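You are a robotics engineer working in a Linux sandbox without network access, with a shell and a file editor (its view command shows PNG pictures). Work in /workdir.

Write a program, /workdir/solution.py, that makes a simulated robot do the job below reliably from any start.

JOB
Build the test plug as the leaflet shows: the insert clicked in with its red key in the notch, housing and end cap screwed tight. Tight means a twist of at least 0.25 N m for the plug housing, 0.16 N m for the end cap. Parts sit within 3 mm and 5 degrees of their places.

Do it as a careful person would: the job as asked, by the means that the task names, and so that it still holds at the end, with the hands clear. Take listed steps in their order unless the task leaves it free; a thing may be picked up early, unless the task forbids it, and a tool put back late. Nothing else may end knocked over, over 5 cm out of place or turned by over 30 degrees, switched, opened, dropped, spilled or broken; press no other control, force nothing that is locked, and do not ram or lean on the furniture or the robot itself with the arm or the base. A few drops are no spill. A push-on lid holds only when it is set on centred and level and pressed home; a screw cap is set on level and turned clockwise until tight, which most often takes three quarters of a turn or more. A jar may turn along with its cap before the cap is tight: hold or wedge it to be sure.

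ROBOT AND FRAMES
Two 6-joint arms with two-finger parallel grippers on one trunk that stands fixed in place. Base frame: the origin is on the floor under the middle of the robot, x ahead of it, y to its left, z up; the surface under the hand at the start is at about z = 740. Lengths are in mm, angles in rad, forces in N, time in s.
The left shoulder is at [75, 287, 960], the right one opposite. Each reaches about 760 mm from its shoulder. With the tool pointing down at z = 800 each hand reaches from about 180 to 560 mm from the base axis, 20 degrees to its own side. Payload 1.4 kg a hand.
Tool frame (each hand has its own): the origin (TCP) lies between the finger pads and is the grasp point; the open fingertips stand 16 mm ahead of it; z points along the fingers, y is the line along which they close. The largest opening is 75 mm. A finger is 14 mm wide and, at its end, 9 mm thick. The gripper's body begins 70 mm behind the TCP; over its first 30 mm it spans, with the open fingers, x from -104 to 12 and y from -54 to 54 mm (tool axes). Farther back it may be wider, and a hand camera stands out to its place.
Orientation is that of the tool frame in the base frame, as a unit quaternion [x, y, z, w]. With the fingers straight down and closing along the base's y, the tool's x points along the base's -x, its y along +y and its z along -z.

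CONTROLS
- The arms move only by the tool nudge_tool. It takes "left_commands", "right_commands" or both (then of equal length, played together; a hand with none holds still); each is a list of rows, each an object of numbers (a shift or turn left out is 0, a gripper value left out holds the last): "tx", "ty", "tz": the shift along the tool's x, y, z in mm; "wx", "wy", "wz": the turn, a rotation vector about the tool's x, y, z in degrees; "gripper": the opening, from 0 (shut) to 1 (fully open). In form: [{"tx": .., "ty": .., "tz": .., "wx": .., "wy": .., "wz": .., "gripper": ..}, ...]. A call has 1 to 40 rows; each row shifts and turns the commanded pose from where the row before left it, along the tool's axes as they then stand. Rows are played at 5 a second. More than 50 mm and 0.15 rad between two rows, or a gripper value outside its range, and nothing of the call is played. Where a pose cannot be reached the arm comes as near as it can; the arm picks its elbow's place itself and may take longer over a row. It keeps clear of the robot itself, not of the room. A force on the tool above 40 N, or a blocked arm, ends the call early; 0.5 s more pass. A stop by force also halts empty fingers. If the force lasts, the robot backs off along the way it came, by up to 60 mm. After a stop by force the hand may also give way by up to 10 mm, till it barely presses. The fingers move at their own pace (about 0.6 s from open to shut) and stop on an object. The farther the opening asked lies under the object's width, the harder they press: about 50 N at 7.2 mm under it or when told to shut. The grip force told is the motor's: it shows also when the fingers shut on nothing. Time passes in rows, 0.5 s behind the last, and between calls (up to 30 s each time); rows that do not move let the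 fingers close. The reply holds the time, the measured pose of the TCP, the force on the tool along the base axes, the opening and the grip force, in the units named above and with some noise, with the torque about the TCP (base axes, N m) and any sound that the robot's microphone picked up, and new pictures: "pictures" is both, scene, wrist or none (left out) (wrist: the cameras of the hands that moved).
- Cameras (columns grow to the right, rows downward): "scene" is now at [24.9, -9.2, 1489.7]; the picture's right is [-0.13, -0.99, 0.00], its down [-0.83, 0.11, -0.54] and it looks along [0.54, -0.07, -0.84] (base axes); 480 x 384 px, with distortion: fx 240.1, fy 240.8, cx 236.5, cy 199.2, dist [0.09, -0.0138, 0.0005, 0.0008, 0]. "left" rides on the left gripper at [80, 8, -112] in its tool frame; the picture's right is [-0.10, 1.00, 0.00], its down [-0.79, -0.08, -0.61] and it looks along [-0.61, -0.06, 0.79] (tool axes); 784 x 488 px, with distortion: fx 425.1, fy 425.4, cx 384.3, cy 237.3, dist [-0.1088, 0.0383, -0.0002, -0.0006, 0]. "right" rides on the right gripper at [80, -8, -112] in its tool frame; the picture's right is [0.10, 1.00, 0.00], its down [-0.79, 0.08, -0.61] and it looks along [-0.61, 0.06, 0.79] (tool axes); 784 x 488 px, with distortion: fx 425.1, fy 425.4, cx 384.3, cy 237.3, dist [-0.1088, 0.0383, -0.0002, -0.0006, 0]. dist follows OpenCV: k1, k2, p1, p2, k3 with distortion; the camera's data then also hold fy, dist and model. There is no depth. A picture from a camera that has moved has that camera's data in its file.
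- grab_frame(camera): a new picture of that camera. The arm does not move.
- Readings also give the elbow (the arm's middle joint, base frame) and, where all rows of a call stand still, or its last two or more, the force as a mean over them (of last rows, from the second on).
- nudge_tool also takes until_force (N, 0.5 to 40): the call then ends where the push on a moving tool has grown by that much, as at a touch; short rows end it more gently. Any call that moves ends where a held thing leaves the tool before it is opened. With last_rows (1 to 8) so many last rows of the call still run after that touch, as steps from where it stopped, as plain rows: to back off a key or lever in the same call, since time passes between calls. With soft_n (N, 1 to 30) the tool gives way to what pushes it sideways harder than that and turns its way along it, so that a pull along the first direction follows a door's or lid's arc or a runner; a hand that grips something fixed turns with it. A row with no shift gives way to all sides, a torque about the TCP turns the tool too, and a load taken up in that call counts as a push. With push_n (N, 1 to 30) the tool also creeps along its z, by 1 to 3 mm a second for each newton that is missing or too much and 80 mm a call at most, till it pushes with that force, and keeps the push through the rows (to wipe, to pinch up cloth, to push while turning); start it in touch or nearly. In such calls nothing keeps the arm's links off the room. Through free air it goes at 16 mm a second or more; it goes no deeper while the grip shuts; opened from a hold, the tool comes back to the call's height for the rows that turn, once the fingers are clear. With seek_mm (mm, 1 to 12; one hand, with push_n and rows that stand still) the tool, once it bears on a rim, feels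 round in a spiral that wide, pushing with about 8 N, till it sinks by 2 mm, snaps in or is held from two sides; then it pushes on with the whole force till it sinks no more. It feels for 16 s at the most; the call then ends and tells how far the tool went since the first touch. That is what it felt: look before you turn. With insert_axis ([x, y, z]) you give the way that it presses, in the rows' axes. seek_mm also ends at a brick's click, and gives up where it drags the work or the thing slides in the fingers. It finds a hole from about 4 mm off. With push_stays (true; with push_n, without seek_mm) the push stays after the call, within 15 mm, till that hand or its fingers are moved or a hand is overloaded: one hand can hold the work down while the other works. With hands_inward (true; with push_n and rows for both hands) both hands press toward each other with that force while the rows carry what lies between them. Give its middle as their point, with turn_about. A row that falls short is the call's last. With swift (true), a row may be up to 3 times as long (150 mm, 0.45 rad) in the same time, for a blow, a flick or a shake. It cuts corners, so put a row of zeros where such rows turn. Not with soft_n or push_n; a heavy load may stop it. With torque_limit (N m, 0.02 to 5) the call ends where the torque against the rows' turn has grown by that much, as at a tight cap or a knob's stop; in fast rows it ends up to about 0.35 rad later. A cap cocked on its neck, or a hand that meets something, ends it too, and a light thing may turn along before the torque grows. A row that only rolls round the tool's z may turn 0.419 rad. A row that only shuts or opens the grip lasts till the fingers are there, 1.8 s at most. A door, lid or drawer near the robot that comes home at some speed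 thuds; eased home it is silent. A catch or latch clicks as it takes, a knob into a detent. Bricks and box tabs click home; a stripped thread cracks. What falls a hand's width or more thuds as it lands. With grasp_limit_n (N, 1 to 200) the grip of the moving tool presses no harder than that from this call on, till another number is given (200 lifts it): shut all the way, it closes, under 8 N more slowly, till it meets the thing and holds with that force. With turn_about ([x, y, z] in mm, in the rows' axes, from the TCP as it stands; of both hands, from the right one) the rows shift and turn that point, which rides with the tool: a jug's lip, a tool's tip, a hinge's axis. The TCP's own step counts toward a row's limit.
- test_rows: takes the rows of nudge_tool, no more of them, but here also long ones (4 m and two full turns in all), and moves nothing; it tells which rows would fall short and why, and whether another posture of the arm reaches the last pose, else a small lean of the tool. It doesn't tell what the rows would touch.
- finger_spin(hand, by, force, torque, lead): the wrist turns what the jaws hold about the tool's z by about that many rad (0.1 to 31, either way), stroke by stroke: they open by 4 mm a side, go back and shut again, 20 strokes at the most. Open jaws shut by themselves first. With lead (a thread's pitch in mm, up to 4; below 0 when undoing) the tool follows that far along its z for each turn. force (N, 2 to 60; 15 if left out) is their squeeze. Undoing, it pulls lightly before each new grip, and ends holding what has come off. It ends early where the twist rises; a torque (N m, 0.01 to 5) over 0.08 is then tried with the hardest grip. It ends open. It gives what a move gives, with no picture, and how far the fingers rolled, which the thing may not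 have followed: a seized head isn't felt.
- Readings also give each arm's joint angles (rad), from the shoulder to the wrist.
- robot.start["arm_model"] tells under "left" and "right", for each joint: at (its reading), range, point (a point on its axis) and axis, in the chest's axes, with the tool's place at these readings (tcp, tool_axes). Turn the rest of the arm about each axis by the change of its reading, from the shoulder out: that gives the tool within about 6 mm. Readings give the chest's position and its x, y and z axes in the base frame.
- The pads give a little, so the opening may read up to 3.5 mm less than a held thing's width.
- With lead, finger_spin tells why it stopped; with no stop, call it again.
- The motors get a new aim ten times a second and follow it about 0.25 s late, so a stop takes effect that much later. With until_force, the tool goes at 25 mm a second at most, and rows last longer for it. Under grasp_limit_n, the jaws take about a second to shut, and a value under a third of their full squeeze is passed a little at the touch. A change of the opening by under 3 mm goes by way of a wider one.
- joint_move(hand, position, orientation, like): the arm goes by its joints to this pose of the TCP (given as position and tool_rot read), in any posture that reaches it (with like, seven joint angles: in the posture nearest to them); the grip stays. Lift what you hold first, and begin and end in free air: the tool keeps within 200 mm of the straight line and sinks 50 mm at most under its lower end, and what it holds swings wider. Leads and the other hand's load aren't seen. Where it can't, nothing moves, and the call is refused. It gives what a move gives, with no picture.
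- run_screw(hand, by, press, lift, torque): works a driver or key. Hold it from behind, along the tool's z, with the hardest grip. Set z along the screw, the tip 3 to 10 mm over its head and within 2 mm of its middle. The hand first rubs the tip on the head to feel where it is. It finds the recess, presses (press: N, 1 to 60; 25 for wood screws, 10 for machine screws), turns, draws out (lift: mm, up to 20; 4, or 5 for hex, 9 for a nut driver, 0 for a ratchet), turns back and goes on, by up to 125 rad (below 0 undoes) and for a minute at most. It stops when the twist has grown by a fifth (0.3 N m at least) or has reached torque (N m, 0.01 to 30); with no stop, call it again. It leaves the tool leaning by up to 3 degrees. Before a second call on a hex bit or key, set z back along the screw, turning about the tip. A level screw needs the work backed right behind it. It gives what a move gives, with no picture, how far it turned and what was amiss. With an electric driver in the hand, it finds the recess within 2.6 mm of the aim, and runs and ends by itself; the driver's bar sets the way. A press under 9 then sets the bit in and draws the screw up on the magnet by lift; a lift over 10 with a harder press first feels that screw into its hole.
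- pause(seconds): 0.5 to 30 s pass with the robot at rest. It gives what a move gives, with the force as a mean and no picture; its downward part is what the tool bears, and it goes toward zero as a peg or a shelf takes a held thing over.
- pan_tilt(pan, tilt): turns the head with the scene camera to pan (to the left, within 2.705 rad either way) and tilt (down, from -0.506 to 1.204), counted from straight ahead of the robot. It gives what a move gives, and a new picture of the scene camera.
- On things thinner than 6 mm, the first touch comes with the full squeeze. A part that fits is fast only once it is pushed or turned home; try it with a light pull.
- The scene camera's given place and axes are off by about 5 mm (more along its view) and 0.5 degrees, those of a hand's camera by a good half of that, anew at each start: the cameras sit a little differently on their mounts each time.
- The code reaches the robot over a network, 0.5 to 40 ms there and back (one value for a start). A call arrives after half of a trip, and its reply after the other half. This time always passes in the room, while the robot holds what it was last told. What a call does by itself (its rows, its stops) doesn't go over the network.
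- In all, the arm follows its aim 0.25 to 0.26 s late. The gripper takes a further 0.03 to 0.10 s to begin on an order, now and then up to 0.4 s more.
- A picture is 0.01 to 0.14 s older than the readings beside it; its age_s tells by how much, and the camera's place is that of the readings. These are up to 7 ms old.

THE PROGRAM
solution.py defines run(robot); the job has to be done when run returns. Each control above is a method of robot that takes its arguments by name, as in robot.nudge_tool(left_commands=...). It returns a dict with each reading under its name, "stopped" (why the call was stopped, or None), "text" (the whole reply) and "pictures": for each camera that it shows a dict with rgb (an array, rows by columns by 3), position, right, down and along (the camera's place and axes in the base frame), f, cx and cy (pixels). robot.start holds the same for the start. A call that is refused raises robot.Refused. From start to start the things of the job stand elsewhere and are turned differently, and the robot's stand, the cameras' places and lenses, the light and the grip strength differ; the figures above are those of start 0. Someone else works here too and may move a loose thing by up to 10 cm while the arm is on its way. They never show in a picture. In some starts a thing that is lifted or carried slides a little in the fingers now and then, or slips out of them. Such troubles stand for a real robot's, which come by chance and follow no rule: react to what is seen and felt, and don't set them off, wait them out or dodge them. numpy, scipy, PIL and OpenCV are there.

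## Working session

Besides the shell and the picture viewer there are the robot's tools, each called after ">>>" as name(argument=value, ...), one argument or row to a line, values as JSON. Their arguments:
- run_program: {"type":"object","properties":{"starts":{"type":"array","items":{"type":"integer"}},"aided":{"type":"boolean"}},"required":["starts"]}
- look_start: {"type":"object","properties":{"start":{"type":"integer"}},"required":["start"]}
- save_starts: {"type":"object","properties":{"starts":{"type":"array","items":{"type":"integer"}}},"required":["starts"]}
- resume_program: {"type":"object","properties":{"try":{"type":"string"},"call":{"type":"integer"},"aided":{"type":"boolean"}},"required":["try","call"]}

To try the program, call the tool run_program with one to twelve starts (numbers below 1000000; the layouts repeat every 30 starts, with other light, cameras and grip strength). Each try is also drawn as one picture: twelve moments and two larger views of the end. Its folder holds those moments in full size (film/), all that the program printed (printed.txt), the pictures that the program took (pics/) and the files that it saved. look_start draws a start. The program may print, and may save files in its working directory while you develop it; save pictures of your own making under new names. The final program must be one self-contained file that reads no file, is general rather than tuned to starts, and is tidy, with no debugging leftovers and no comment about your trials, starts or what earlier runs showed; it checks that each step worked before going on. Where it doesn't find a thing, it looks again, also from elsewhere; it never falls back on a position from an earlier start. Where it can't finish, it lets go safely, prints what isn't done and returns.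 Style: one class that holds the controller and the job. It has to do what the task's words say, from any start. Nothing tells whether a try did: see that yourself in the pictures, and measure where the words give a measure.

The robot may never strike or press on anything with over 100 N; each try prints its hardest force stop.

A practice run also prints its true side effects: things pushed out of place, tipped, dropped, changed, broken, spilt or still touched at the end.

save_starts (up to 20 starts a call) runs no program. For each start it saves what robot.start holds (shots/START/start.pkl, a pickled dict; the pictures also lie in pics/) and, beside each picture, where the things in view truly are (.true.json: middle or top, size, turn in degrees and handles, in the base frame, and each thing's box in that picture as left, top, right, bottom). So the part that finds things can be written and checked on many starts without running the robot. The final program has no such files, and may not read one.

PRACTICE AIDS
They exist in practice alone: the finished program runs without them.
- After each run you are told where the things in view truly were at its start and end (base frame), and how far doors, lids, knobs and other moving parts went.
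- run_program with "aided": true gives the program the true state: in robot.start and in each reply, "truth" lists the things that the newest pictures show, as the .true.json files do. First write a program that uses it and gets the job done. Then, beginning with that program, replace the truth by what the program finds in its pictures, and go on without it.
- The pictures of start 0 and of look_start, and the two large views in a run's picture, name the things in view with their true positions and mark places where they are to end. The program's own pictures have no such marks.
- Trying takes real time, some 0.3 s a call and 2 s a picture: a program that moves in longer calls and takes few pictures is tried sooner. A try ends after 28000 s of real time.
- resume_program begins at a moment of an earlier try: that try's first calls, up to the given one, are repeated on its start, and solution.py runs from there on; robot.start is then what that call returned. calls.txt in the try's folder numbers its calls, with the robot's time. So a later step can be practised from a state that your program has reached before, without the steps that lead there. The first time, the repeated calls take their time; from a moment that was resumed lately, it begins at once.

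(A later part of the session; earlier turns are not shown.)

```bash
cd /workdir; sed -n 1,420p dev/ctl.py
```

```text
import itertools
from room import *

HANDS = ("left", "right")
MOUNTS = {"left": frame((79.92, 7.87, -112.06), (-0.496, -0.5474, 1.6015)),
          "right": frame((80.08, -7.96, -111.48), (-0.5335, -0.4835, 1.4155))}
FOLDED = np.array([-1.0, -0.25, 1.75, 1.25, 1.57, 0.0])
SLOP = np.array([0.016, 0.025, 0.038, 0.028, 0.022, 0.022])
BODY = [block(frame(), 176, 430, 0, 910)] + [block(frame((60, y, 0)), 0, 0, 0, 1000, 90) for y in (-300, 300)]
WIDE = 75.0
PITCH = 1.5
BEYOND = 3.0


# For each part, in the leaflet's order. Heights are those of its foot: grip is measured from there, the others in the
# fixture's frame. It is lined up at the gate to within play, may catch at snag, and has gone on when it is at rest.
PARTS = {
    "ring": SimpleNamespace(grip=2.5, gate=78.0, play=0.9, snag=72.0, rest=65.5, score=0.42, torque=0),
    "insert": SimpleNamespace(grip=33.5, gate=78.0, play=0.7, snag=72.4, rest=57.5, score=0.45, torque=0),
    "sleeve": SimpleNamespace(grip=13.0, gate=102.0, play=0.45, snag=92.8, rest=87.7, score=0.63, torque=0),
    "housing": SimpleNamespace(grip=24.0, gate=114.0, play=0.9, snag=72.4, rest=69.4, score=0.63, torque=0.5),
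    "cap": SimpleNamespace(grip=12.0, gate=130.0, play=0.8, snag=125.1, rest=118.0, score=0.5, torque=0.4),
}


def grasps(name, extra=0.0):
    """Tool poses in a part's frame, by azimuth and tilt, that hold it across its axis."""
    height = PARTS[name].grip + extra + (name == "insert") * 5 * np.minimum(np.abs(TILTS), 0.45)
    return raised(pointing(AZIMUTHS[:, None], TILTS), height) @ frame((0, 0, -10))


def width_of(name):
    return 2 * SIZES[name][0]


def fingertips(name):
    return hand_balls(width_of(name))[:8, :3]


def upright(pose):
    """The pose turned by the shortest way till its z points up."""
    lean = np.cross(pose[:3, 2], UP)
    return frame(pose[:3, 3], unit(lean) * np.arccos(np.clip(pose[2, 2], -1, 1))) @ frame(rotvec=turn_of(pose))


def sits(pose, height):
    """Whether a pose in the fixture's frame is on its axis, upright, and at this height."""
    return pose is not None and np.linalg.norm(pose[:3, 3] - height * UP) < 2.4 and pose[2, 2] > np.cos(0.07)


def eased(length, last):
    """Marks from 0 to length, at most 1 apart, that gather speed and slow down again to steps of last."""
    for count in itertools.count(1):
        index = np.minimum(np.arange(count), 30)
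        steps = np.minimum(last * np.minimum(2.0 ** index, 1.3 ** index[::-1]), 1)
        if steps.sum() >= length:
            return np.r_[0, np.cumsum(steps)] * length / steps.sum()


def rows_along(arm, path, pace, finish):
    """Rows that lead through a list of true joint angles, by at most pace (mm) each and by finish at the end."""
    fine = np.vstack([np.linspace(a, b, 8, endpoint=False) for a, b in zip(path, path[1:])] + [path[-1]])
    poses = chain(arm, fine)[0]
    gaps = gap_between(poses[:-1], poses[1:])
    length = np.r_[0, np.cumsum(np.maximum(np.linalg.norm(gaps[:, :3], axis=1) / pace,
                                           np.linalg.norm(gaps[:, 3:], axis=1) / min(0.135, pace / 100)) + 1e-9)]
    marks = eased(length[-1], finish / pace)
    poses = chain(arm, np.stack([np.interp(marks, length, angles) for angles in (fine - arm.errors).T], axis=1))[0]
    steps = inverse(poses[:-1]) @ poses[1:]
    return [dict(zip(("tx", "ty", "tz", "wx", "wy", "wz"), row.tolist()))
            for row in np.hstack([steps[:, :3, 3], np.degrees(turn_of(steps))])]


def partway(start, end, part):
    """The poses at a part (or parts) of the straight way from one pose to another."""
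    step = np.asarray(part)[..., None] * gap_between(start, end)
    return frame(start[:3, 3] + step[..., :3], step[..., 3:]) @ frame(rotvec=turn_of(start))


def cheapest(cost):
    return np.unravel_index(np.argmin(cost), cost.shape)


class PlugBuilder:
    """Builds the test plug. Steps that go wrong raise RuntimeError, and are then tried again from a new look."""

    def __init__(self, robot):
        self.robot, self.reading = robot, robot.start
        chest = frame_of_axes(self.reading["chest position"], self.reading["chest axes"])
        self.arms = {hand: make_arm(self.reading["arm_model"][hand], chest) for hand in HANDS}
        for hand, arm in self.arms.items():
            arm.mount = find_mount(make_view(self.reading["pictures"][hand]), MOUNTS[hand], self.opening(hand))
            arm.sightings, arm.slack, arm.acquainted = [], np.eye(4), False
        self.bench = None
        self.built, self.loose, self.known, self.shunned = {}, {}, {}, {}
        self.hand, self.held, self.astray, self.clicked = HANDS[0], None, False, False
        self.random, self.setbacks = np.random.default_rng(0), 0

    # Moving

    def opening(self, hand):
        return self.reading[hand + "_gripper_width"]

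    def joints(self, hand):
        """The arm's true joint angles, from the finer reading of the tool's pose."""
        arm, scale = self.arms[hand], np.array([1, 1, 1, 100, 100, 100])
        read = frame(self.reading[hand + "_position"], Rotation.from_quat(self.reading[hand + "_tool_rot"]).as_rotvec())
        joints = np.array(self.reading[hand + "_joint angles"])[arm.used]
        tools, _, motion = chain(arm, joints[None])
        motion = motion[0] * scale
        return joints + arm.errors + np.linalg.solve(motion @ motion.T + 400 * np.eye(6),
                                                     motion @ (gap_between(tools[0], read) * scale))

    def tool(self, hand):
        arm = self.arms[hand]
        return chain(arm, self.joints(hand)[None])[0][0] @ arm.slack

    def send(self, hand, rows, **options):
        for first in range(0, len(rows), 40):
            self.reading = self.robot.nudge_tool(**{hand + "_commands": rows[first:first + 40]}, **options)
            self.clicked |= "snap" in self.reading["text"]
            if self.held and self.opening(hand) < width_of(self.held.name) - 7:
                name, self.held, self.astray = self.held.name, None, True
                raise RuntimeError(f"the {name} slipped out of the fingers")
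            if "out of reach" in self.reading["text"]:
                raise RuntimeError(f"the {hand} arm fell short")
            if self.reading["stopped"]:
                if "torque_limit" in options and "torque" in self.reading["stopped"]:
                    return
                raise RuntimeError(f"the {hand} arm was stopped: {self.reading['stopped']}")

    def follow(self, hand, path, pace=40.0, finish=4.0, opening=None, rest=0, **options):
        """Moves through a list of true joint angles."""
        rows = rows_along(self.arms[hand], np.vstack([self.joints(hand), path]), pace, finish)
        if opening is not None:
            rows[0]["gripper"] = min(opening / WIDE, 1.0)
        self.send(hand, rows + [{}] * rest, **options)

    def line(self, hand, goal, start=None):
        """Joint angles along the straight way to a pose, as far as the arm can follow it, and whether it can."""
        arm, seed = self.arms[hand], self.joints(hand) if start is None else start
        here = chain(arm, seed[None])[0][0]
        gap = gap_between(here, goal)
        count = 2 + int(max(np.linalg.norm(gap[:3]) / 15, np.linalg.norm(gap[3:]) / 0.1))
        path, reached = solve(arm, partway(here, goal, np.linspace(0, 1, count)[1:]), seed, 0.01)
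        return path, reached.all()

    def glide(self, hand, goal, pace=8.0):
        path, reached = self.line(hand, goal @ inverse(self.arms[hand].slack))
        if not reached:
            raise RuntimeError(f"the {hand} arm does not reach")
        self.follow(hand, path, pace, 0.8)

    def swoop(self, hand, goal, senses=None, slop=SLOP):
        """Comes to a pose slowly from above.

        The joints stick, so each comes in the sense in which it will turn next, as the tool goes on down, and in the
        same sense every time. Returns these senses.
        """
        arm, here = self.arms[hand], self.joints(hand)
        (above, there), reached = solve(arm, raised(goal @ inverse(arm.slack), [15, 0]), here, 0.01)
        if not reached.all():
            raise RuntimeError(f"the {hand} arm does not reach")
        senses = np.where(there > above, 1, -1) if senses is None else senses
        back = there - senses * np.maximum(senses * (there - above), slop)
        self.send(hand, rows_along(arm, [here, back], 7, 3) + rows_along(arm, [back, above, there], 3, 0.5) + [{}])
        return senses

    def settle(self, hand, goal, tolerance=1.5, tries=4):
        """Makes up for what the soft joints have left of the way to a pose."""
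        for _ in range(tries):
            gap, nearer = gap_between(self.tool(hand), goal), partway(self.tool(hand), goal, 0.9)
            if np.linalg.norm(gap * (0.7, 0.7, 1, 30, 30, 30)) < tolerance:
                return
            if gap[2] > 0.7 * tolerance:
                self.swoop(hand, nearer, slop=0)
            else:
                self.glide(hand, nearer, 3)

    def lift(self, hand, height, pace=12.0):
        goal = raised(self.tool(hand) @ inverse(self.arms[hand].slack), height)
        self.follow(hand, self.line(hand, goal)[0], pace, pace / 3)

    def grip(self, hand, opening):
        self.send(hand, [{"gripper": min(opening / WIDE, 1.0)}, {}])

    def top(self):
        return max([RIM] + [z + SIZES[name][1] for name, z in self.built.items()]) + 55 * self.astray

    def obstacles(self, without=None):
        """What stands on the bench. The fixture counts as high as it is built, unless the hand is to work on it."""
        bench = self.bench
        things = BODY + [block(bench.leaflet @ frame(rotvec=(0, -SHEET_LEAN, 0)) @ frame((-55, 0, 0)), 59, 216, -60, 303),
                         block(bench.fixture, 31, 37, 0, BLOCK + 1), block(bench.fixture, 41, 30, 0, 27)]
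        things += [block(bench.board @ frame((0, side * 740, 0)), 500, 300, 0, 120) for side in (-1, 1)]
        if without != "plug":
            things += [block(bench.fixture, 0, 0, 0, min(self.top(), top), radius) for radius, top in ((22, 98), (18, 190))]
        for name, pose in self.loose.items():
            if name != without:
                sure = pose is self.known.get(name)
                radius, height = SIZES["housing" if name == "sleeve" and not sure else name]
                doubt = 1 if sure else 6
                things.append(block(pose, 0, 0, -doubt, height + doubt, radius + doubt))
        return things

    def ground(self):
        """The bench, the fixture's plate and its bolts, the peg board and the rails across its middle."""
        board, ring = self.bench.board, self.known.get("ring")
        rails = board if ring is None or ring[2, 3] < TABLE + 12 else frame((ring[:3, 3] - board[:3, 3]) * (1, 1, 0)) @ board
        return [block(frame(), 2000, 2000, 0, TABLE), block(board, BOARD[0], BOARD[1], -50, BOARD[2]),
                block(rails, 31, 15, 0, RAILS + 3), block(self.bench.fixture, 52, 67, -50, PLATE + 2)
                ] + [block(self.bench.fixture @ frame(bolt), 0, 0, 0, 16, 9) for bolt in grid_of((-38, 38), (-53, 53), [0])]

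    def room(self, hand, joints, balls, obstacles):
        """For rows of joint angles: how far the hand (or other balls) and the forearm stay from the obstacles."""
        poses, places, _ = chain(self.arms[hand], joints)
        forearm = places[:, 3:4] + np.array([0, 0.25, 0.5, 0.75])[:, None] * (places[:, 2:3] - places[:, 3:4])
        points = np.float32(np.concatenate([apply(poses, balls[:, :3]), forearm], axis=1))
        return (clearance(points, obstacles) - np.r_[balls[:, 3], [52] * 4]).min(axis=1)

    def travel(self, hand, goal, opening=None):
        """Goes to joint angles by the lowest way that keeps clear of everything."""
        arm, start = self.arms[hand], self.joints(hand)
        balls = hand_balls(max(self.opening(hand), opening or 0))
        if self.held:
            balls = np.vstack([balls, np.pad(hull_of(self.held.name, self.held.pose)[::3], ((0, 0), (0, 1)))])
        obstacles = self.obstacles() + [block(frame(), 2000, 2000, 0, TABLE + 55)]
        ends, ways = chain(arm, np.array([start, goal]))[0], []
        for fold in (0, 0.3, 0.6, 1):
            for height in TABLE + np.array([90, 115, 140, 165, 190, 220, 260]):
                up, down = (self.line(hand, raised(pose, max(height - pose[2, 3], 0)), joints)[0]
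                            for pose, joints in zip(ends, (start, goal)))
                over = np.linspace(up[-1], down[-1], 31)
                over[:, 1:] += (FOLDED[1:] - over[:, 1:]) * fold * np.minimum(1, 4 * np.sin(np.linspace(0, np.pi, 31)) / np.pi)[:, None]
                ways.append((self.room(hand, over, balls, obstacles).min(), np.vstack([up, over, down[::-1], goal])))
                if ways[-1][0] > 15:
                    break
            if ways[-1][0] > 15:
                break
        gap, way = max(ways, key=lambda way: way[0])
        if gap < 0:
            raise RuntimeError(f"there is no clear way for the {hand} arm")
        arm.slack = np.eye(4)
        self.follow(hand, way, opening=opening, rest=1)

    def travel_to(self, hand, pose, opening=None):
        joints, reached = solve(self.arms[hand], pose[None], margin=0.02)
        if not reached[0]:
            raise RuntimeError(f"the {hand} arm does not reach")
        self.travel(hand, joints[0], opening)

    def park(self, hand):
        """Folds the arm away to its side, out of the head camera's view."""
        joints = self.joints(hand)
        if np.abs(joints - FOLDED).max() < 0.2:
            return
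        if self.bench is None:
            self.follow(hand, [np.r_[joints[0], FOLDED[1:]], FOLDED])
        else:
            self.travel(hand, FOLDED)

    def engage(self, hand):
        """Clears the other arm away and gets this one ready for work."""
        self.park(HANDS[hand == HANDS[0]])
        self.hand = hand
        if not self.arms[hand].acquainted:
            self.acquaint(hand)

    def strain(self, poses, opening, obstacles, lift=30):
        """A cost for each hand and tool pose: infinite where the arm cannot work there, higher where room is short."""
        flat, balls = poses.reshape(-1, 4, 4), hand_balls(opening)
        cost = np.full((len(HANDS), len(flat)), np.inf)
        for row, (hand, arm) in zip(cost, self.arms.items()):
            outward = flat[:, :3, 3] - arm.points[0]
            index = np.flatnonzero((np.linalg.norm(outward, axis=1) < 780) & (flat[:, 2, 2] < -0.56))
            joints, reached = solve(arm, flat[index], margin=0.1)
            index, joints = index[reached], joints[reached]
            if len(index):
                spare = [solve(arm, frame(further * unit(outward[index] * (1, 1, 0)) + lift * UP) @ flat[index], joints, 0.04)[1]
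                         for further in (3, 18)]
                gap, height = (self.room(hand, joints, balls, some) for some in (obstacles, self.ground()))
                tight = np.minimum(joints - arm.low - arm.errors, arm.high + arm.errors - joints).min(axis=1)
                row[index] = np.where(spare[0] & (gap > 0) & (height > -3), 3 * ~spare[1] + 6 * share(gap, 14, 0) ** 2
                                      + 4 * share(height, 4, -3) + share(tight, 0.3, 0.1), np.inf)
        cost += self.random.uniform(0, min(self.setbacks, 3), cost.shape)
        return cost.reshape((len(HANDS),) + poses.shape[:-2])

    # Looking

    def look(self, hand):
        arm = self.arms[hand]
        view = make_view(self.robot.grab_frame(camera=hand)["pictures"][hand])
        view.pose = self.tool(hand) @ arm.mount
        hide_gripper(view, arm.mount, self.opening(hand))
        return view

    def look_from_head(self):
        for hand in (self.hand,) + HANDS:
            self.park(hand)
        view = make_view(self.robot.grab_frame(camera="scene")["pictures"]["scene"])
        view.pose[:3, 3] += self.bench.shift if self.bench else 0
        return view

    def find_bench(self):
        """Finds the peg board, the fixture, the leaflet and the bench's edge, turning the head if need be."""
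        for pan in (None, 0.0, -0.5, 0.5, -0.25, 0.25):
            if pan is not None:
                self.robot.pan_tilt(pan=pan, tilt=1.0)
            view = self.look_from_head()
            board, board_rating = find_board(view)
            fixture, fixture_rating = find_fixture(view, board @ frame((190, 0, FOOT)), (130, 260, np.pi), (8, 8, 0.13))
            leaflet, leaflet_rating = find_leaflet(view, board)
            if board_rating > 0.7 and fixture_rating > 0.72 and leaflet_rating > 0.2:
                self.bench = SimpleNamespace(board=board, fixture=fixture, leaflet=leaflet, shift=np.zeros(3),
                                             brink=find_brink(view, board, fixture)[0], first=fixture)
                return
        raise RuntimeError("the fixture and its peg board were not found")

    def note_spots(self, view):
        """Takes the places of the loose parts from a picture; a known pose is kept where it agrees."""
        hide_scenery(view, self.bench.fixture, self.bench.leaflet, self.top())
        names = [name for name in PARTS if name not in self.built]
        for name, (pose, rating) in find_spots(view, self.bench, names, self.shunned, self.known).items():
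            if name in self.known and np.linalg.norm((middle_of(name, self.known[name]) - pose[:3, 3])[:2]) < 30:
                self.loose[name] = self.known[name]
            elif rating > 0.06:
                self.loose[name] = pose

    def viewpoints(self, target, distance, used):
        """Tool poses from which a hand's camera sees a point, and a cost for each hand and pose, higher near used ones."""
        tilts = np.radians([0, 12, 25, 38])[:, None]
        sight = apply(MOUNTS["left"], distance * unit([0, -0.12, 1])) * (1, 0, 1)
        poses = frame(target) @ pointing(AZIMUTHS, tilts) @ frame(-sight)
        eyes = (poses @ MOUNTS["left"])[..., None, :3, 3]
        hidden = clearance(np.float32(target + np.linspace(0.3, 0.9, 9)[:, None] * (eyes - target)), self.obstacles())
        cost = self.strain(poses, WIDE, [(pose, half + 8, radius) for pose, half, radius in self.obstacles()], 0)
        for pose in used:
            cost += 5 * share(np.linalg.norm(turn_of(poses @ inverse(pose)), axis=-1), 1.3, 0)
        return poses, cost + 3 * tilts + 4 * share(hidden.min(axis=-1), 20, 0)

    def view_place(self, target, distance, used=()):
        """A picture of a point, from the hand that gets to it best."""
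        poses, cost = self.viewpoints(target, distance, used)
        cost[HANDS.index(self.hand)] -= 1
        if np.isinf(cost.min()):
            return None
        best = cheapest(cost)
        self.engage(HANDS[best[0]])
        self.travel_to(self.hand, poses[best[1:]], WIDE)
        return self.look(self.hand)

    def sight_fixture(self, hand, view, wide=False, without=None):
        """Fits the fixture in a hand's picture, and so learns where the hand truly is."""
        arm, guess = self.arms[hand], self.bench.fixture

        def outline(eye):
            return fixture_outline(eye, {name: z for name, z in self.built.items() if name != without})

        if wide:
            guess = find_fixture(view, guess, (55, 55, 0.2), (4, 4, 0.05))[0]
        fits = [snap(view, outline, guess @ frame(rotvec=turn * UP), 9, (15, 15, 15, 0.08, 0.08, 0.08), RIM, 1 + wide)
                for turn in ((0, np.pi) if wide else (0,))]
        best = max(fits, key=lambda result: result.score)
        self.trace("fixture", view, best, outline)
        if best.score < 0.5 or best.share < 0.2:
            return False
        if best is not fits[0]:
            self.bench.fixture = self.bench.fixture @ frame(rotvec=np.pi * UP)
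            self.bench.first = self.bench.first @ frame(rotvec=np.pi * UP)
        seen, joints = inverse(best.pose) @ self.tool(hand), self.joints(hand) - arm.errors
        if best.share > 0.6 and all(np.abs(joints - earlier).max() > 0.25 for earlier, _ in arm.sightings):
            arm.sightings.append((joints, seen))
            self.calibrate()
        arm.slack = inverse(chain(arm, self.joints(hand)[None])[0][0]) @ self.bench.fixture @ seen
        view.pose = self.tool(hand) @ arm.mount
        return True

    def calibrate(self):
        """Finds the errors of the joints' readings and the fixture's place that agree best with all sightings."""
        bench = self.bench

        def misfit(values):
            fixture = frame(values[12:15]) @ bench.first @ frame(rotvec=values[15] * UP)
            gaps = [gap_between(chain(arm, np.array([joints for joints, _ in arm.sightings]) + errors)[0],
                                fixture @ np.array([seen for _, seen in arm.sightings])) / (1.2, 1.2, 1.2, 0.006, 0.006, 0.006)
                    for arm, errors in zip(self.arms.values(), (values[:6], values[6:12])) if arm.sightings]
            return np.r_[np.vstack(gaps).ravel(), values / np.r_[[0.02, 0.02, 0.02, 0.04, 0.04, 0.04] * 2, 8, 8, 1, 0.03]]

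        values = least_squares(misfit, np.zeros(16), loss="soft_l1", f_scale=2, x_scale="jac").x
        for arm, errors in zip(self.arms.values(), (values[:6], values[6:12])):
            arm.errors = errors
        move = frame(np.r_[values[12:14], 0] - bench.shift)
        bench.board, bench.leaflet, bench.brink = move @ bench.board, move @ bench.leaflet, move @ bench.brink
        for pose in {id(pose): pose for pose in [*self.loose.values(), *self.known.values()]}.values():
            pose[:] = move @ pose
        bench.fixture = frame(values[12:15]) @ bench.first @ frame(rotvec=values[15] * UP)
        bench.shift = np.r_[values[12:14], 0]

    def acquaint(self, hand):
        """Looks at the fixture from several sides, till the errors of this arm are known."""
        arm, visited = self.arms[hand], []
        while len(arm.sightings) < 3 and len(visited) < 6:
            poses, cost = self.viewpoints(apply(self.bench.fixture, (0, 0, BLOCK)), 250 + 25 * (len(visited) // 3), visited)
            cost = cost[HANDS.index(hand)]
            if np.isinf(cost.min()):
                break
            visited.append(poses[cheapest(cost)])
            self.travel_to(hand, visited[-1], WIDE)
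            self.sight_fixture(hand, self.look(hand), wide=True)
        arm.acquainted = True

    def support(self, name, place):
        """The height of what a part at this place rests on."""
        x, y = np.abs(apply(inverse(self.bench.board), place)[:2])
        if name == "ring" and x < 25 and y < 18:
            return TABLE + RAILS
        return TABLE + BOARD[2] * (x < BOARD[0] and y < BOARD[1])

    def note(self, name, pose):
        """Keeps a part's pose, set down on what it rests on."""
```

```bash
cd /workdir; sed -n 420,900p dev/ctl.py
```

```text
        """Keeps a part's pose, set down on what it rests on."""
        level = pose[2, 2] > np.cos(0.07)
        pose = upright(pose) if level else pose
        floor = self.support(name, middle_of(name, pose)) if level or abs(pose[2, 2]) < 0.05 else TABLE + 1
        self.loose[name] = self.known[name] = raised(pose, floor - hull_of(name, pose)[:, 2].min())

    def identify(self, view, name, place):
        """The best fit of a part near a place. If the other grey part stands there, that is noted and left out."""
        result, twin = recognise(view, name, place, 42), TWINS.get(name)
        self.trace("examine", view, {name: result})
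        if twin and twin not in self.built:
            other = recognise(view, twin, place, 42)
            self.trace("twin", view, {twin: other})
            if other.merit > max(result.merit, PARTS[twin].score):
                self.note(twin, other.pose)
                hide(view, hull_of(twin, inverse(view.pose) @ other.pose), 3)
                result = recognise(view, name, place, 42)
                self.trace("again", view, {name: result})
        return result

    def examine(self, name):
        """Looks closely at the place where a part is thought to be. Returns whether it is there."""
        spot = middle_of(name, self.loose[name])
        place, used = spot.copy(), []
        for _ in range(2):
            place[2] = self.support(name, place)
            view = self.view_place(place + 15 * UP, 215, used)
            if view is None:
                break
            result = self.identify(view, name, place + (1 if place[2] == TABLE else -1) * UP)
            if result.merit > PARTS[name].score:
                self.note(name, result.pose)
                return True
            if result.merit < PARTS[name].score - 0.12:
                break
            place, used = (place + middle_of(name, result.pose)) / 2, [self.tool(self.hand)]
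        self.shunned.setdefault(name, []).append(spot)
        if self.known.get(name) is self.loose.pop(name):
            del self.known[name]
        elif name in self.known:
            self.loose[name] = self.known[name]
        return False

    def search_from_hands(self, name):
        """Looks over the bench from nearby, for a part that the head camera does not show."""
        for x, y in ((150, 130), (150, -130), (30, 220), (30, -220), (-40, 80), (-40, -80), (220, 0), (70, 0)):
            view = self.view_place(apply(self.bench.board, (x, y, 0)), 300)
            if view is not None:
                pose, rating = find_spots(view, self.bench, [name], self.shunned, {})[name]
                if rating > 0.25:
                    self.loose[name] = pose
                    if self.examine(name):
                        return True
        return False

    def locate(self, name):
        """Finds a part. The two grey parts are told apart first, since the tall one must not be overlooked."""
        for _ in range(5):
            self.note_spots(self.look_from_head())
            if all([self.examine(other) for other in TWINS if other != name and self.loose.get(other) is not self.known.get(other)]):
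                if name not in self.loose:
                    break
                if self.examine(name):
                    return
        if not (name in self.loose and self.examine(name) or self.search_from_hands(name)):
            self.shunned.pop(name, None)
            raise RuntimeError(f"the {name} was not found")

    # Fetching

    def mating_cost(self, name):
        """For each hand and grasp, the cost of setting the part on with it."""
        part = PARTS[name]
        cost = self.strain(self.bench.fixture @ frame(part.rest * UP) @ grasps(name), width_of(name) + 14,
                           self.obstacles("plug"), part.gate + 12 - part.rest)
        cost += np.where((TILTS > -0.3) & (TILTS < 0.55), 6 * np.abs(TILTS), np.inf)
        if name == "insert":
            return cost + 2 * share(np.cos(AZIMUTHS), -0.7, 0.3)[:, None]
        return np.broadcast_to(cost.min(axis=1, keepdims=True), cost.shape)

    def free_spots(self, name):
        """Clear places on the bench round the fixture, the nearest first and well apart."""
        fixture, steps = self.bench.fixture[:3, 3], np.arange(-240, 241, 15.0)
        places = grid_of(steps, steps, [0]) + (*fixture[:2], TABLE)
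        gap = clearance(np.float32(places + 3 * UP), self.obstacles(name) + self.ground()[1:])
        places = places[(gap > 30 + SIZES[name][0]) & (apply(inverse(self.bench.brink), places)[:, 0] < -60)]
        spots = []
        for place in places[np.argsort(np.linalg.norm(places - fixture, axis=1))]:
            if all(np.linalg.norm(place - other) > 70 for other in spots):
                spots.append(place)
        return spots[:10]

    def plan(self, name):
        """Chooses hand and grasp. If no grasp serves for setting the part on, it also tells where to put it down first."""
        pose, opening, obstacles = self.known[name], width_of(name) + 16, self.obstacles(name)
        holds = grasps(name, 3.0 * (name == "ring" and pose[2, 3] < TABLE + 12))
        poses = pose @ holds
        take = self.strain(poses, opening, obstacles, 15) + 8 * np.abs(poses[..., 2, 1]) + 4 * (1 + poses[..., 2, 2])
        mate = self.mating_cost(name)
        best = cheapest(take + mate)
        plans = [((take + mate)[best], best, None)]
        if plans[0][0] > 9 or np.isinf(plans[0][0]):
            plans += self.detours(name, take, mate)
        cost, (hand, azimuth, tilt), put = min(plans, key=lambda plan: plan[0])
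        self.trace("plan", None, (name, cost, HANDS[hand], np.degrees(AZIMUTHS[azimuth]), np.degrees(TILTS[tilt]), put))
        if np.isinf(cost):
            raise RuntimeError(f"neither hand can get at the {name}")
        return HANDS[hand], poses[azimuth, tilt], put

    def detours(self, name, take, mate):
        """Plans that stand the part on a free spot or, failing that, lay it there so that it can be stood up next."""
        opening, obstacles, plans = width_of(name) + 16, self.obstacles(name), []
        holds, turns = grasps(name, 3.0 * (name == "ring")), range(len(AZIMUTHS))
        for spot in self.free_spots(name):
            poses = frame(spot) @ holds
            stand = self.strain(poses, opening, obstacles, 15)
            for turn in turns:
                then = 7 + (np.roll(stand, -turn, axis=1) + mate).min()
                for slop in range(-2, 3):
                    cost = take + np.roll(stand, (-turn, -slop), axis=(1, 2)) + 1.5 * abs(slop) + then
                    best = cheapest(cost)
                    plans.append((cost[best], best, np.roll(poses, (-turn, -slop), axis=(0, 1))[best[1:]]))
        if np.isfinite([plan[0] for plan in plans]).any() or name == "ring":
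            return plans
        for spot in self.free_spots(name)[:6]:
            for lying in resting_poses(name)[2][::3]:
                poses = frame(spot) @ lying @ holds[::len(AZIMUTHS) // 2]
                lie = self.strain(poses, opening, obstacles, 15)
                then = 20 + lie[..., np.abs(TILTS) < 0.95].min()
                for side in (0, 1):
                    for slop in range(-2, 3):
                        cost = take + np.roll(lie[:, side, None], -slop, axis=2) + 1.5 * abs(slop) + then
                        best = cheapest(cost)
                        plans.append((cost[best], best, np.roll(poses[side], -slop, axis=0)[best[2]]))
        return plans

    def pick(self, hand, name, goal):
        """Takes a part with the tool at about this pose, making sure on the way that it is still there."""
        pose = self.known[name].copy()
        self.travel_to(hand, raised(goal, 12) @ frame((0, 0, -35)), width_of(name) + 16)
        for span, back in ((18, 22), (5, 0), (4, 0)):
            view = self.look(hand)
            result = refit(view, name, pose, span, 0.5 * span + 1, 3, 0.04)
            self.trace("pick " + name, view, {name: result})
            if result.merit < PARTS[name].score - 0.1:
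                raise RuntimeError(f"the {name} is no longer where it was seen")
            move = frame(apply(result.pose, PARTS[name].grip * UP) - apply(pose, PARTS[name].grip * UP))
            pose, goal = move @ pose, move @ goal
            if span > 4:
                self.glide(hand, goal @ frame((0, 0, -back)))
        self.settle(hand, goal)
        held = inverse(self.tool(hand)) @ pose
        self.grip(hand, 0)
        if abs(self.opening(hand) + 1.5 - width_of(name)) > 3.5:
            raise RuntimeError(f"the fingers missed the {name}")
        self.held = SimpleNamespace(name=name, pose=frame((0, -apply(held, PARTS[name].grip * UP)[1], 0)) @ held, score=1.0, tries=0)
        for notes in (self.loose, self.known, self.shunned):
            notes.pop(name, None)
        self.lift(hand, 25, 8)

    def release(self, hand):
        name, self.held = self.held.name, None
        self.grip(hand, width_of(name) + 14)

    def lowered(self, poses, floor=TABLE):
        """Tool poses moved up or down till the held part, or else a fingertip, is just on the floor."""
        points = np.vstack([hull_of(self.held.name, self.held.pose), fingertips(self.held.name) + UP])
        return raised(poses, floor - apply(poses, points)[..., 2].min(axis=-1))

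    def put_down(self, hand, goal):
        """Sets the held part down on the bench, with the tool turned as at this pose and over it."""
        name = self.held.name
        self.travel_to(hand, raised(goal, 25))
        self.sight_held(hand, self.look(hand))
        goal = self.lowered(goal, TABLE - 1.5)
        self.glide(hand, goal, 5)
        self.settle(hand, goal, 2.5, 2)
        self.loose[name] = self.tool(hand) @ self.held.pose
        self.release(hand)
        self.glide(hand, raised(self.tool(hand), 10) @ frame((0, 0, -35)))

    def fetch(self, name):
        """Gets a part into a hand that can set it on."""
        self.locate(name)
        for _ in range(4):
            hand, goal, put = self.plan(name)
            if not self.arms[hand].acquainted:
                self.engage(hand)
                hand, goal, put = self.plan(name)
            self.engage(hand)
            self.pick(hand, name, goal)
            if put is None:
                return
            self.put_down(hand, put)
            if not self.examine(name):
                self.locate(name)
        raise RuntimeError(f"the {name} could not be brought to the fixture")

    # Building

    def sight_held(self, hand, view):
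        """Fits the held part in a picture, and hides it there. A poorer fit than before starts a wider search."""
        held, tool = self.held, self.tool(hand)
        result = refit(view, held.name, tool @ held.pose, 2, 1.5, 1.5, 0.03, self.bench.fixture)
        if result.merit < held.score - 0.12:
            wide = refit(view, held.name, tool @ held.pose, 10, 5, 6, 0.15, self.bench.fixture)
            result = wide if wide.merit > result.merit + 0.04 else result
        self.trace("held", view, {held.name: result})
        if result.merit > 0.4:
            held.pose, held.score = inverse(tool) @ result.pose, result.merit
        hide(view, hull_of(held.name, inverse(view.pose) @ tool @ held.pose), 3)

    def measure(self, hand):
        """The held part's pose in the fixture's frame, from a new picture."""
        view = self.look(hand)
        self.sight_held(hand, view)
        if not self.sight_fixture(hand, view):
            raise RuntimeError("the fixture does not show in the hand's picture")
        pose = inverse(self.bench.fixture) @ self.tool(hand) @ self.held.pose
        self.trace("measure", None, pose)
        return pose

    def line_up(self, hand, goal, pose, senses):
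        """Brings the held part from one pose in the fixture's frame to another. Returns the pose reached, and senses."""
        name = self.held.name
        for gain in (1, 1, 0.7, 0.6, 0.6, 0.6, 0.6):
            move = self.bench.fixture @ partway(pose, goal, gain) @ inverse(self.bench.fixture @ pose)
            senses = self.swoop(hand, move @ self.tool(hand), senses)
            pose = self.measure(hand)
            gap = gap_between(pose, goal)
            if gain < 1 and np.linalg.norm(gap[:3]) > 6:
                raise RuntimeError(f"the {name} could not be lined up")
            if (np.hypot(*gap[:2]) < PARTS[name].play and abs(gap[2]) < 3 and np.hypot(*gap[3:5]) < 0.03
                    and (name != "insert" or abs(gap[5]) < 0.025)):
                break
        return pose, senses

    def set_on(self, hand):
        """Lowers the held part into its place. Where it catches, it is lifted and lined up anew, a little aside."""
        name, part = self.held.name, PARTS[self.held.name]
        self.held.tries += 1
        spins = frame(rotvec=np.outer([0] if name == "insert" else AZIMUTHS, UP))
        poses = self.bench.fixture @ frame(part.rest * UP) @ spins @ inverse(self.held.pose)
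        cost = self.strain(poses, width_of(name) + 14, self.obstacles("plug"), part.gate + 15 - part.rest)[HANDS.index(hand)]
        if np.isinf(cost.min()):
            raise RuntimeError(f"the {name} does not sit right in the fingers")
        best = np.argmin(cost + 0.3 * sum(np.minimum(np.roll(cost, step), 2) for step in (-1, 1, 2, 3)))
        self.travel_to(hand, raised(poses[best], part.gate + 12 - part.rest))
        pose, senses, drift = self.measure(hand), None, np.zeros(3)
        ahead = unit(apply(inverse(self.bench.fixture) @ poses[best], (-1000, 0, 0)) * (1, 1, 0))
        for along, aside in ((0, 0), (0, 0), (1, 0), (-1, 0), (0, 0.8), (0, -0.8), (2, 0), (-2, 0)):
            place = part.gate * UP + 1.2 * part.play * (along * ahead + aside * np.cross(UP, ahead)) - drift
            start, senses = self.line_up(hand, frame(place) @ spins[best], pose, senses)
            stroke = start[2, 3] - part.rest + BEYOND
            self.lift(hand, -stroke, 2.5)
            pose = self.measure(hand)
            if pose[2, 3] < (part.rest + part.snag) / 2 + 0.5:
                return
            drift += (np.clip(pose[:3, 3] - start[:3, 3], -2, 2) * (1, 1, 0) - drift) * (0.7 if stroke > 35 else 0)
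            self.lift(hand, stroke + 15, 5)
            pose = raised(start, 15)
        raise RuntimeError(f"the {name} would not go on")

    def click_in(self, hand):
        """Presses the insert home, twisting it to and fro while its key rests on the rim. Returns the extra stroke."""
        pressed = 0.0
        for twist in np.radians([0, 4, -8, 12, -16, 20, -24, 28, -32, 36]):
            if twist:
                self.swing(hand, twist, pace=2)
            self.lift(hand, -7 * (pressed < 10), 3)
            pressed += 7 * (pressed < 10)
            if self.clicked or self.measure(hand)[2, 3] < 54:
                break
        else:
            raise RuntimeError("the insert's key did not find the notch")
        while not self.clicked and pressed < 45:
            self.lift(hand, -5, 3)
            pressed += 5
        if not self.clicked:
            raise RuntimeError("the insert did not click in")
        return pressed

    def swing(self, hand, angle, sink=0.0, pace=40.0, **options):
        """Turns the tool about the plug's axis, sinking by so much a turn. Returns the angle that it was sent."""
        arm, fixture = self.arms[hand], self.bench.fixture
        angles = np.linspace(0, angle, 2 + int(abs(angle) / 0.1))[1:, None]
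        poses = fixture @ frame(angles * sink / (2 * np.pi) * UP, angles * UP) @ inverse(fixture) @ self.tool(hand)
        joints = self.joints(hand)
        roll = np.sign(chain(arm, joints[None])[2][0, 5, 5]) * np.eye(6)[5]
        path, reached = solve(arm, poses @ inverse(arm.slack), joints + angles * roll, 0.03)
        count = np.cumprod(reached).sum()
        if count:
            self.follow(hand, path[:count], pace, pace / 2.5, **options)
        return angles[count - 1, 0] if count else 0.0

    def choose_stroke(self, name):
        """The hand, the first grasp and the angle of the longest clockwise stroke round a screwed part."""
        holds = grasps(name, 1.0)[:, :7]
        cost = self.strain(self.bench.fixture @ frame(self.built[name] * UP) @ holds, width_of(name) + 16, self.obstacles("plug"), 5)
        steps = np.cumprod([np.roll(cost < 4 + min(self.setbacks, 3), step, axis=1) for step in range(16)], axis=0).sum(axis=0)
        merit = np.where(steps > 2, steps - 10 * TILTS[:7], -np.inf)
        merit[HANDS.index(self.hand)] += 1.5
        best = cheapest(-merit)
        self.trace("stroke", None, (HANDS[best[0]], best, steps[best]))
        if np.isinf(merit[best]):
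            raise RuntimeError(f"neither hand can turn the {name}")
        return HANDS[best[0]], holds[best[1:]], (steps[best] - 1) * AZIMUTHS[1]

    def turn(self, hand, name, stroke):
        """Turns the gripped part clockwise by a stroke at most. Returns the angle, and whether the part is tight."""
        start, torque = self.tool(hand), PARTS[name].torque

        def turned():
            return (0.5 - turn_of(upright(self.tool(hand) @ inverse(start)))[2]) % (2 * np.pi) - 0.5

        while stroke - turned() > 0.12:
            if not self.swing(hand, turned() - stroke, PITCH, torque_limit=0.25) or not self.reading["stopped"]:
                break
            for _ in range(8):
                if not self.swing(hand, -0.045, rest=3):
                    return turned(), False
                self.trace("torque", None, (np.degrees(turned()), self.reading[hand + "_moment"]))
                if self.reading[hand + "_moment"][2] > torque:
                    return turned(), True
        return turned(), False

    def screw(self, name):
        """Screws a part down, stroke by stroke, till it is tight."""
        hand, hold, stroke = self.choose_stroke(name)
        self.engage(hand)
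        opening = width_of(name) + 16
        self.travel_to(hand, self.bench.fixture @ frame((self.built[name] + SIZES[name][1] - PARTS[name].grip + 15) * UP) @ hold, opening)
        self.sight_fixture(hand, self.look(hand))
        total = 0.0
        while total < 7 * 2 * np.pi:
            goal = self.bench.fixture @ frame(self.built[name] * UP) @ hold
            self.glide(hand, goal)
            self.settle(hand, goal, 2.5, 3)
            self.grip(hand, 0)
            if abs(self.opening(hand) + 1.5 - width_of(name)) > 3.5:
                raise RuntimeError(f"the fingers missed the {name} on the fixture")
            angle, tight = self.turn(hand, name, stroke)
            self.trace("turned", None, (np.degrees(angle), np.degrees(total + angle), self.reading[hand + "_moment"]))
            self.grip(hand, opening)
            if tight:
                self.built[name] = SEATS[name]
                return
            total += max(angle, 0.3)
            self.built[name] = max(SEATS[name], self.built[name] - angle * PITCH / (2 * np.pi))
            self.swing(hand, angle)
        raise RuntimeError(f"the {name} did not come tight")

    def sight_built(self, view, name, heights):
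        """The pose of a part on the fixture, in the fixture's frame, if a hand's picture shows it near such a height."""
        rest = SimpleNamespace(**{**vars(view), "hidden": view.hidden.copy()})
        hide(rest, hull_of(name, inverse(view.pose) @ self.bench.fixture @ frame(heights[0] * UP)), 3)
        if not self.sight_fixture(self.hand, rest, without=name):
            return None
        view.pose, fixture = rest.pose, self.bench.fixture
        for doubts in ((3, 1, 3, 0.04), (14, 6, 6, 0.3)):
            result = max((refit(view, name, fixture @ frame(height * UP), *doubts, fixture) for height in heights),
                         key=lambda result: result.merit)
            self.trace("inspect", view, {name: result})
            if result.merit > PARTS[name].score - 0.06:
                self.trace("measure", None, inverse(fixture) @ result.pose)
                return inverse(fixture) @ result.pose
        return None

    def survey(self, name, heights, view=None):
        """Looks for a part on the fixture, from other sides too unless it sits right. Returns its pose there, or None."""
        used, pose = [], None
        for _ in range(3):
            view = view or self.view_place(apply(self.bench.fixture, heights[0] * UP), 200, used)
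            seen = view and self.sight_built(view, name, heights)
            pose = pose if seen is None else seen
            if sits(pose, heights[0]):
                break
            used, view = used + [self.tool(self.hand)], None
        return pose

    def inspect(self, name, felt):
        """Withdraws from the fixture and makes sure that the part sits where it should, unless it was felt to and is hidden."""
        self.lift(self.hand, max(SIZES[name][1] - PARTS[name].grip, 0) + 25)
        pose = self.survey(name, [self.built[name]], self.look(self.hand))
        if not (sits(pose, self.built[name]) or felt and (pose is None or name == "insert")):
            del self.built[name]
            self.astray = True
            raise RuntimeError(f"the {name} does not sit where it should")

    def retrieve(self, name):
        """Deals with a part that may have fallen or caught on the fixture: it is left if it sits right, or taken up."""
        part = PARTS[name]
        height = part.rest if part.torque else SEATS[name]
        pose = self.survey(name, [height, SEATS[name] if part.torque else part.rest, part.snag])
        if name != "insert" and pose is not None and sits(pose, np.clip(pose[2, 3], SEATS[name], height)):
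            self.built[name] = np.clip(pose[2, 3], SEATS[name], height)
        elif pose is not None:
            self.known[name] = self.bench.fixture @ pose
            poses = self.known[name] @ grasps(name)
            cost = self.strain(poses, width_of(name) + 16, self.obstacles("plug")) + self.mating_cost(name) + 8 * np.abs(poses[..., 2, 1])
            if np.isinf(cost.min()):
                raise RuntimeError(f"neither hand can get at the {name}")
            best = cheapest(cost)
            self.engage(HANDS[best[0]])
            self.pick(self.hand, name, poses[best[1:]])
        self.astray = False

    def install(self, name):
        if self.astray:
            self.retrieve(name)
        if name not in self.built:
            if not self.held:
                self.fetch(name)
            hand, self.clicked = self.hand, False
            self.set_on(hand)
            pressed = BEYOND + (self.click_in(hand) if name == "insert" else 0)
            self.built[name] = PARTS[name].rest if PARTS[name].torque else SEATS[name]
            self.held = None
            self.lift(hand, 0.7 * pressed)
            self.grip(hand, width_of(name) + 14)
            self.inspect(name, self.clicked)
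        if PARTS[name].torque:
            self.screw(name)
            self.inspect(name, True)

    def put_away(self):
        hand, name = self.hand, self.held.name
        poses = frame(self.free_spots(name))[:, None] @ frame(rotvec=np.outer(AZIMUTHS, UP))
        standing, level = poses @ inverse(self.held.pose), poses @ pointing(0, 0) @ frame(-self.held.pose[:3, 3])
        for poses in (self.lowered(standing), self.lowered(level)):
            cost = self.strain(poses, width_of(name) + 16, self.obstacles(), 25)[HANDS.index(hand)]
            if np.isfinite(cost.min()):
                return self.put_down(hand, poses[cheapest(cost)])
        raise RuntimeError(f"there is no place to put the {name} down")

    def recover(self):
        """Gets back to free air. A held part is put down, unless it has failed to go on only once."""
        hand = self.hand
        if not self.held:
            self.grip(hand, np.clip(self.opening(hand) + 12, 45, WIDE))
        self.lift(hand, np.clip(TABLE + 210 - self.tool(hand)[2, 3], 0, 50), 8)
        if self.held and self.held.tries != 1:
            self.put_away()

    def leave(self):
        """Empties the hand and folds the arm away."""
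        if self.held:
            self.put_away()
        self.park(self.hand)

    def attempt(self, step, tries):
        """Runs a step till it works, recovering in between. Returns the last trouble, or None."""
        for self.setbacks in range(tries):
            try:
                if self.setbacks:
                    self.recover()
                step()
                return None
            except (RuntimeError, self.robot.Refused) as error:
                trouble = str(error)
                self.trace("ERROR", None, trouble)
        return trouble

    def build(self):
        trouble, todo = self.attempt(self.find_bench, 2), list(PARTS)
        while todo and not trouble:
            trouble = self.attempt(lambda: self.install(todo[0]), 8)
            todo = todo[not trouble:]
        if self.attempt(self.leave, 4) and self.held:
            self.attempt(lambda: self.release(self.hand), 1)
        if trouble:
            print(f"Not done: {', '.join(todo)} ({trouble}).")

    def trace(self, *args):
        pass
```

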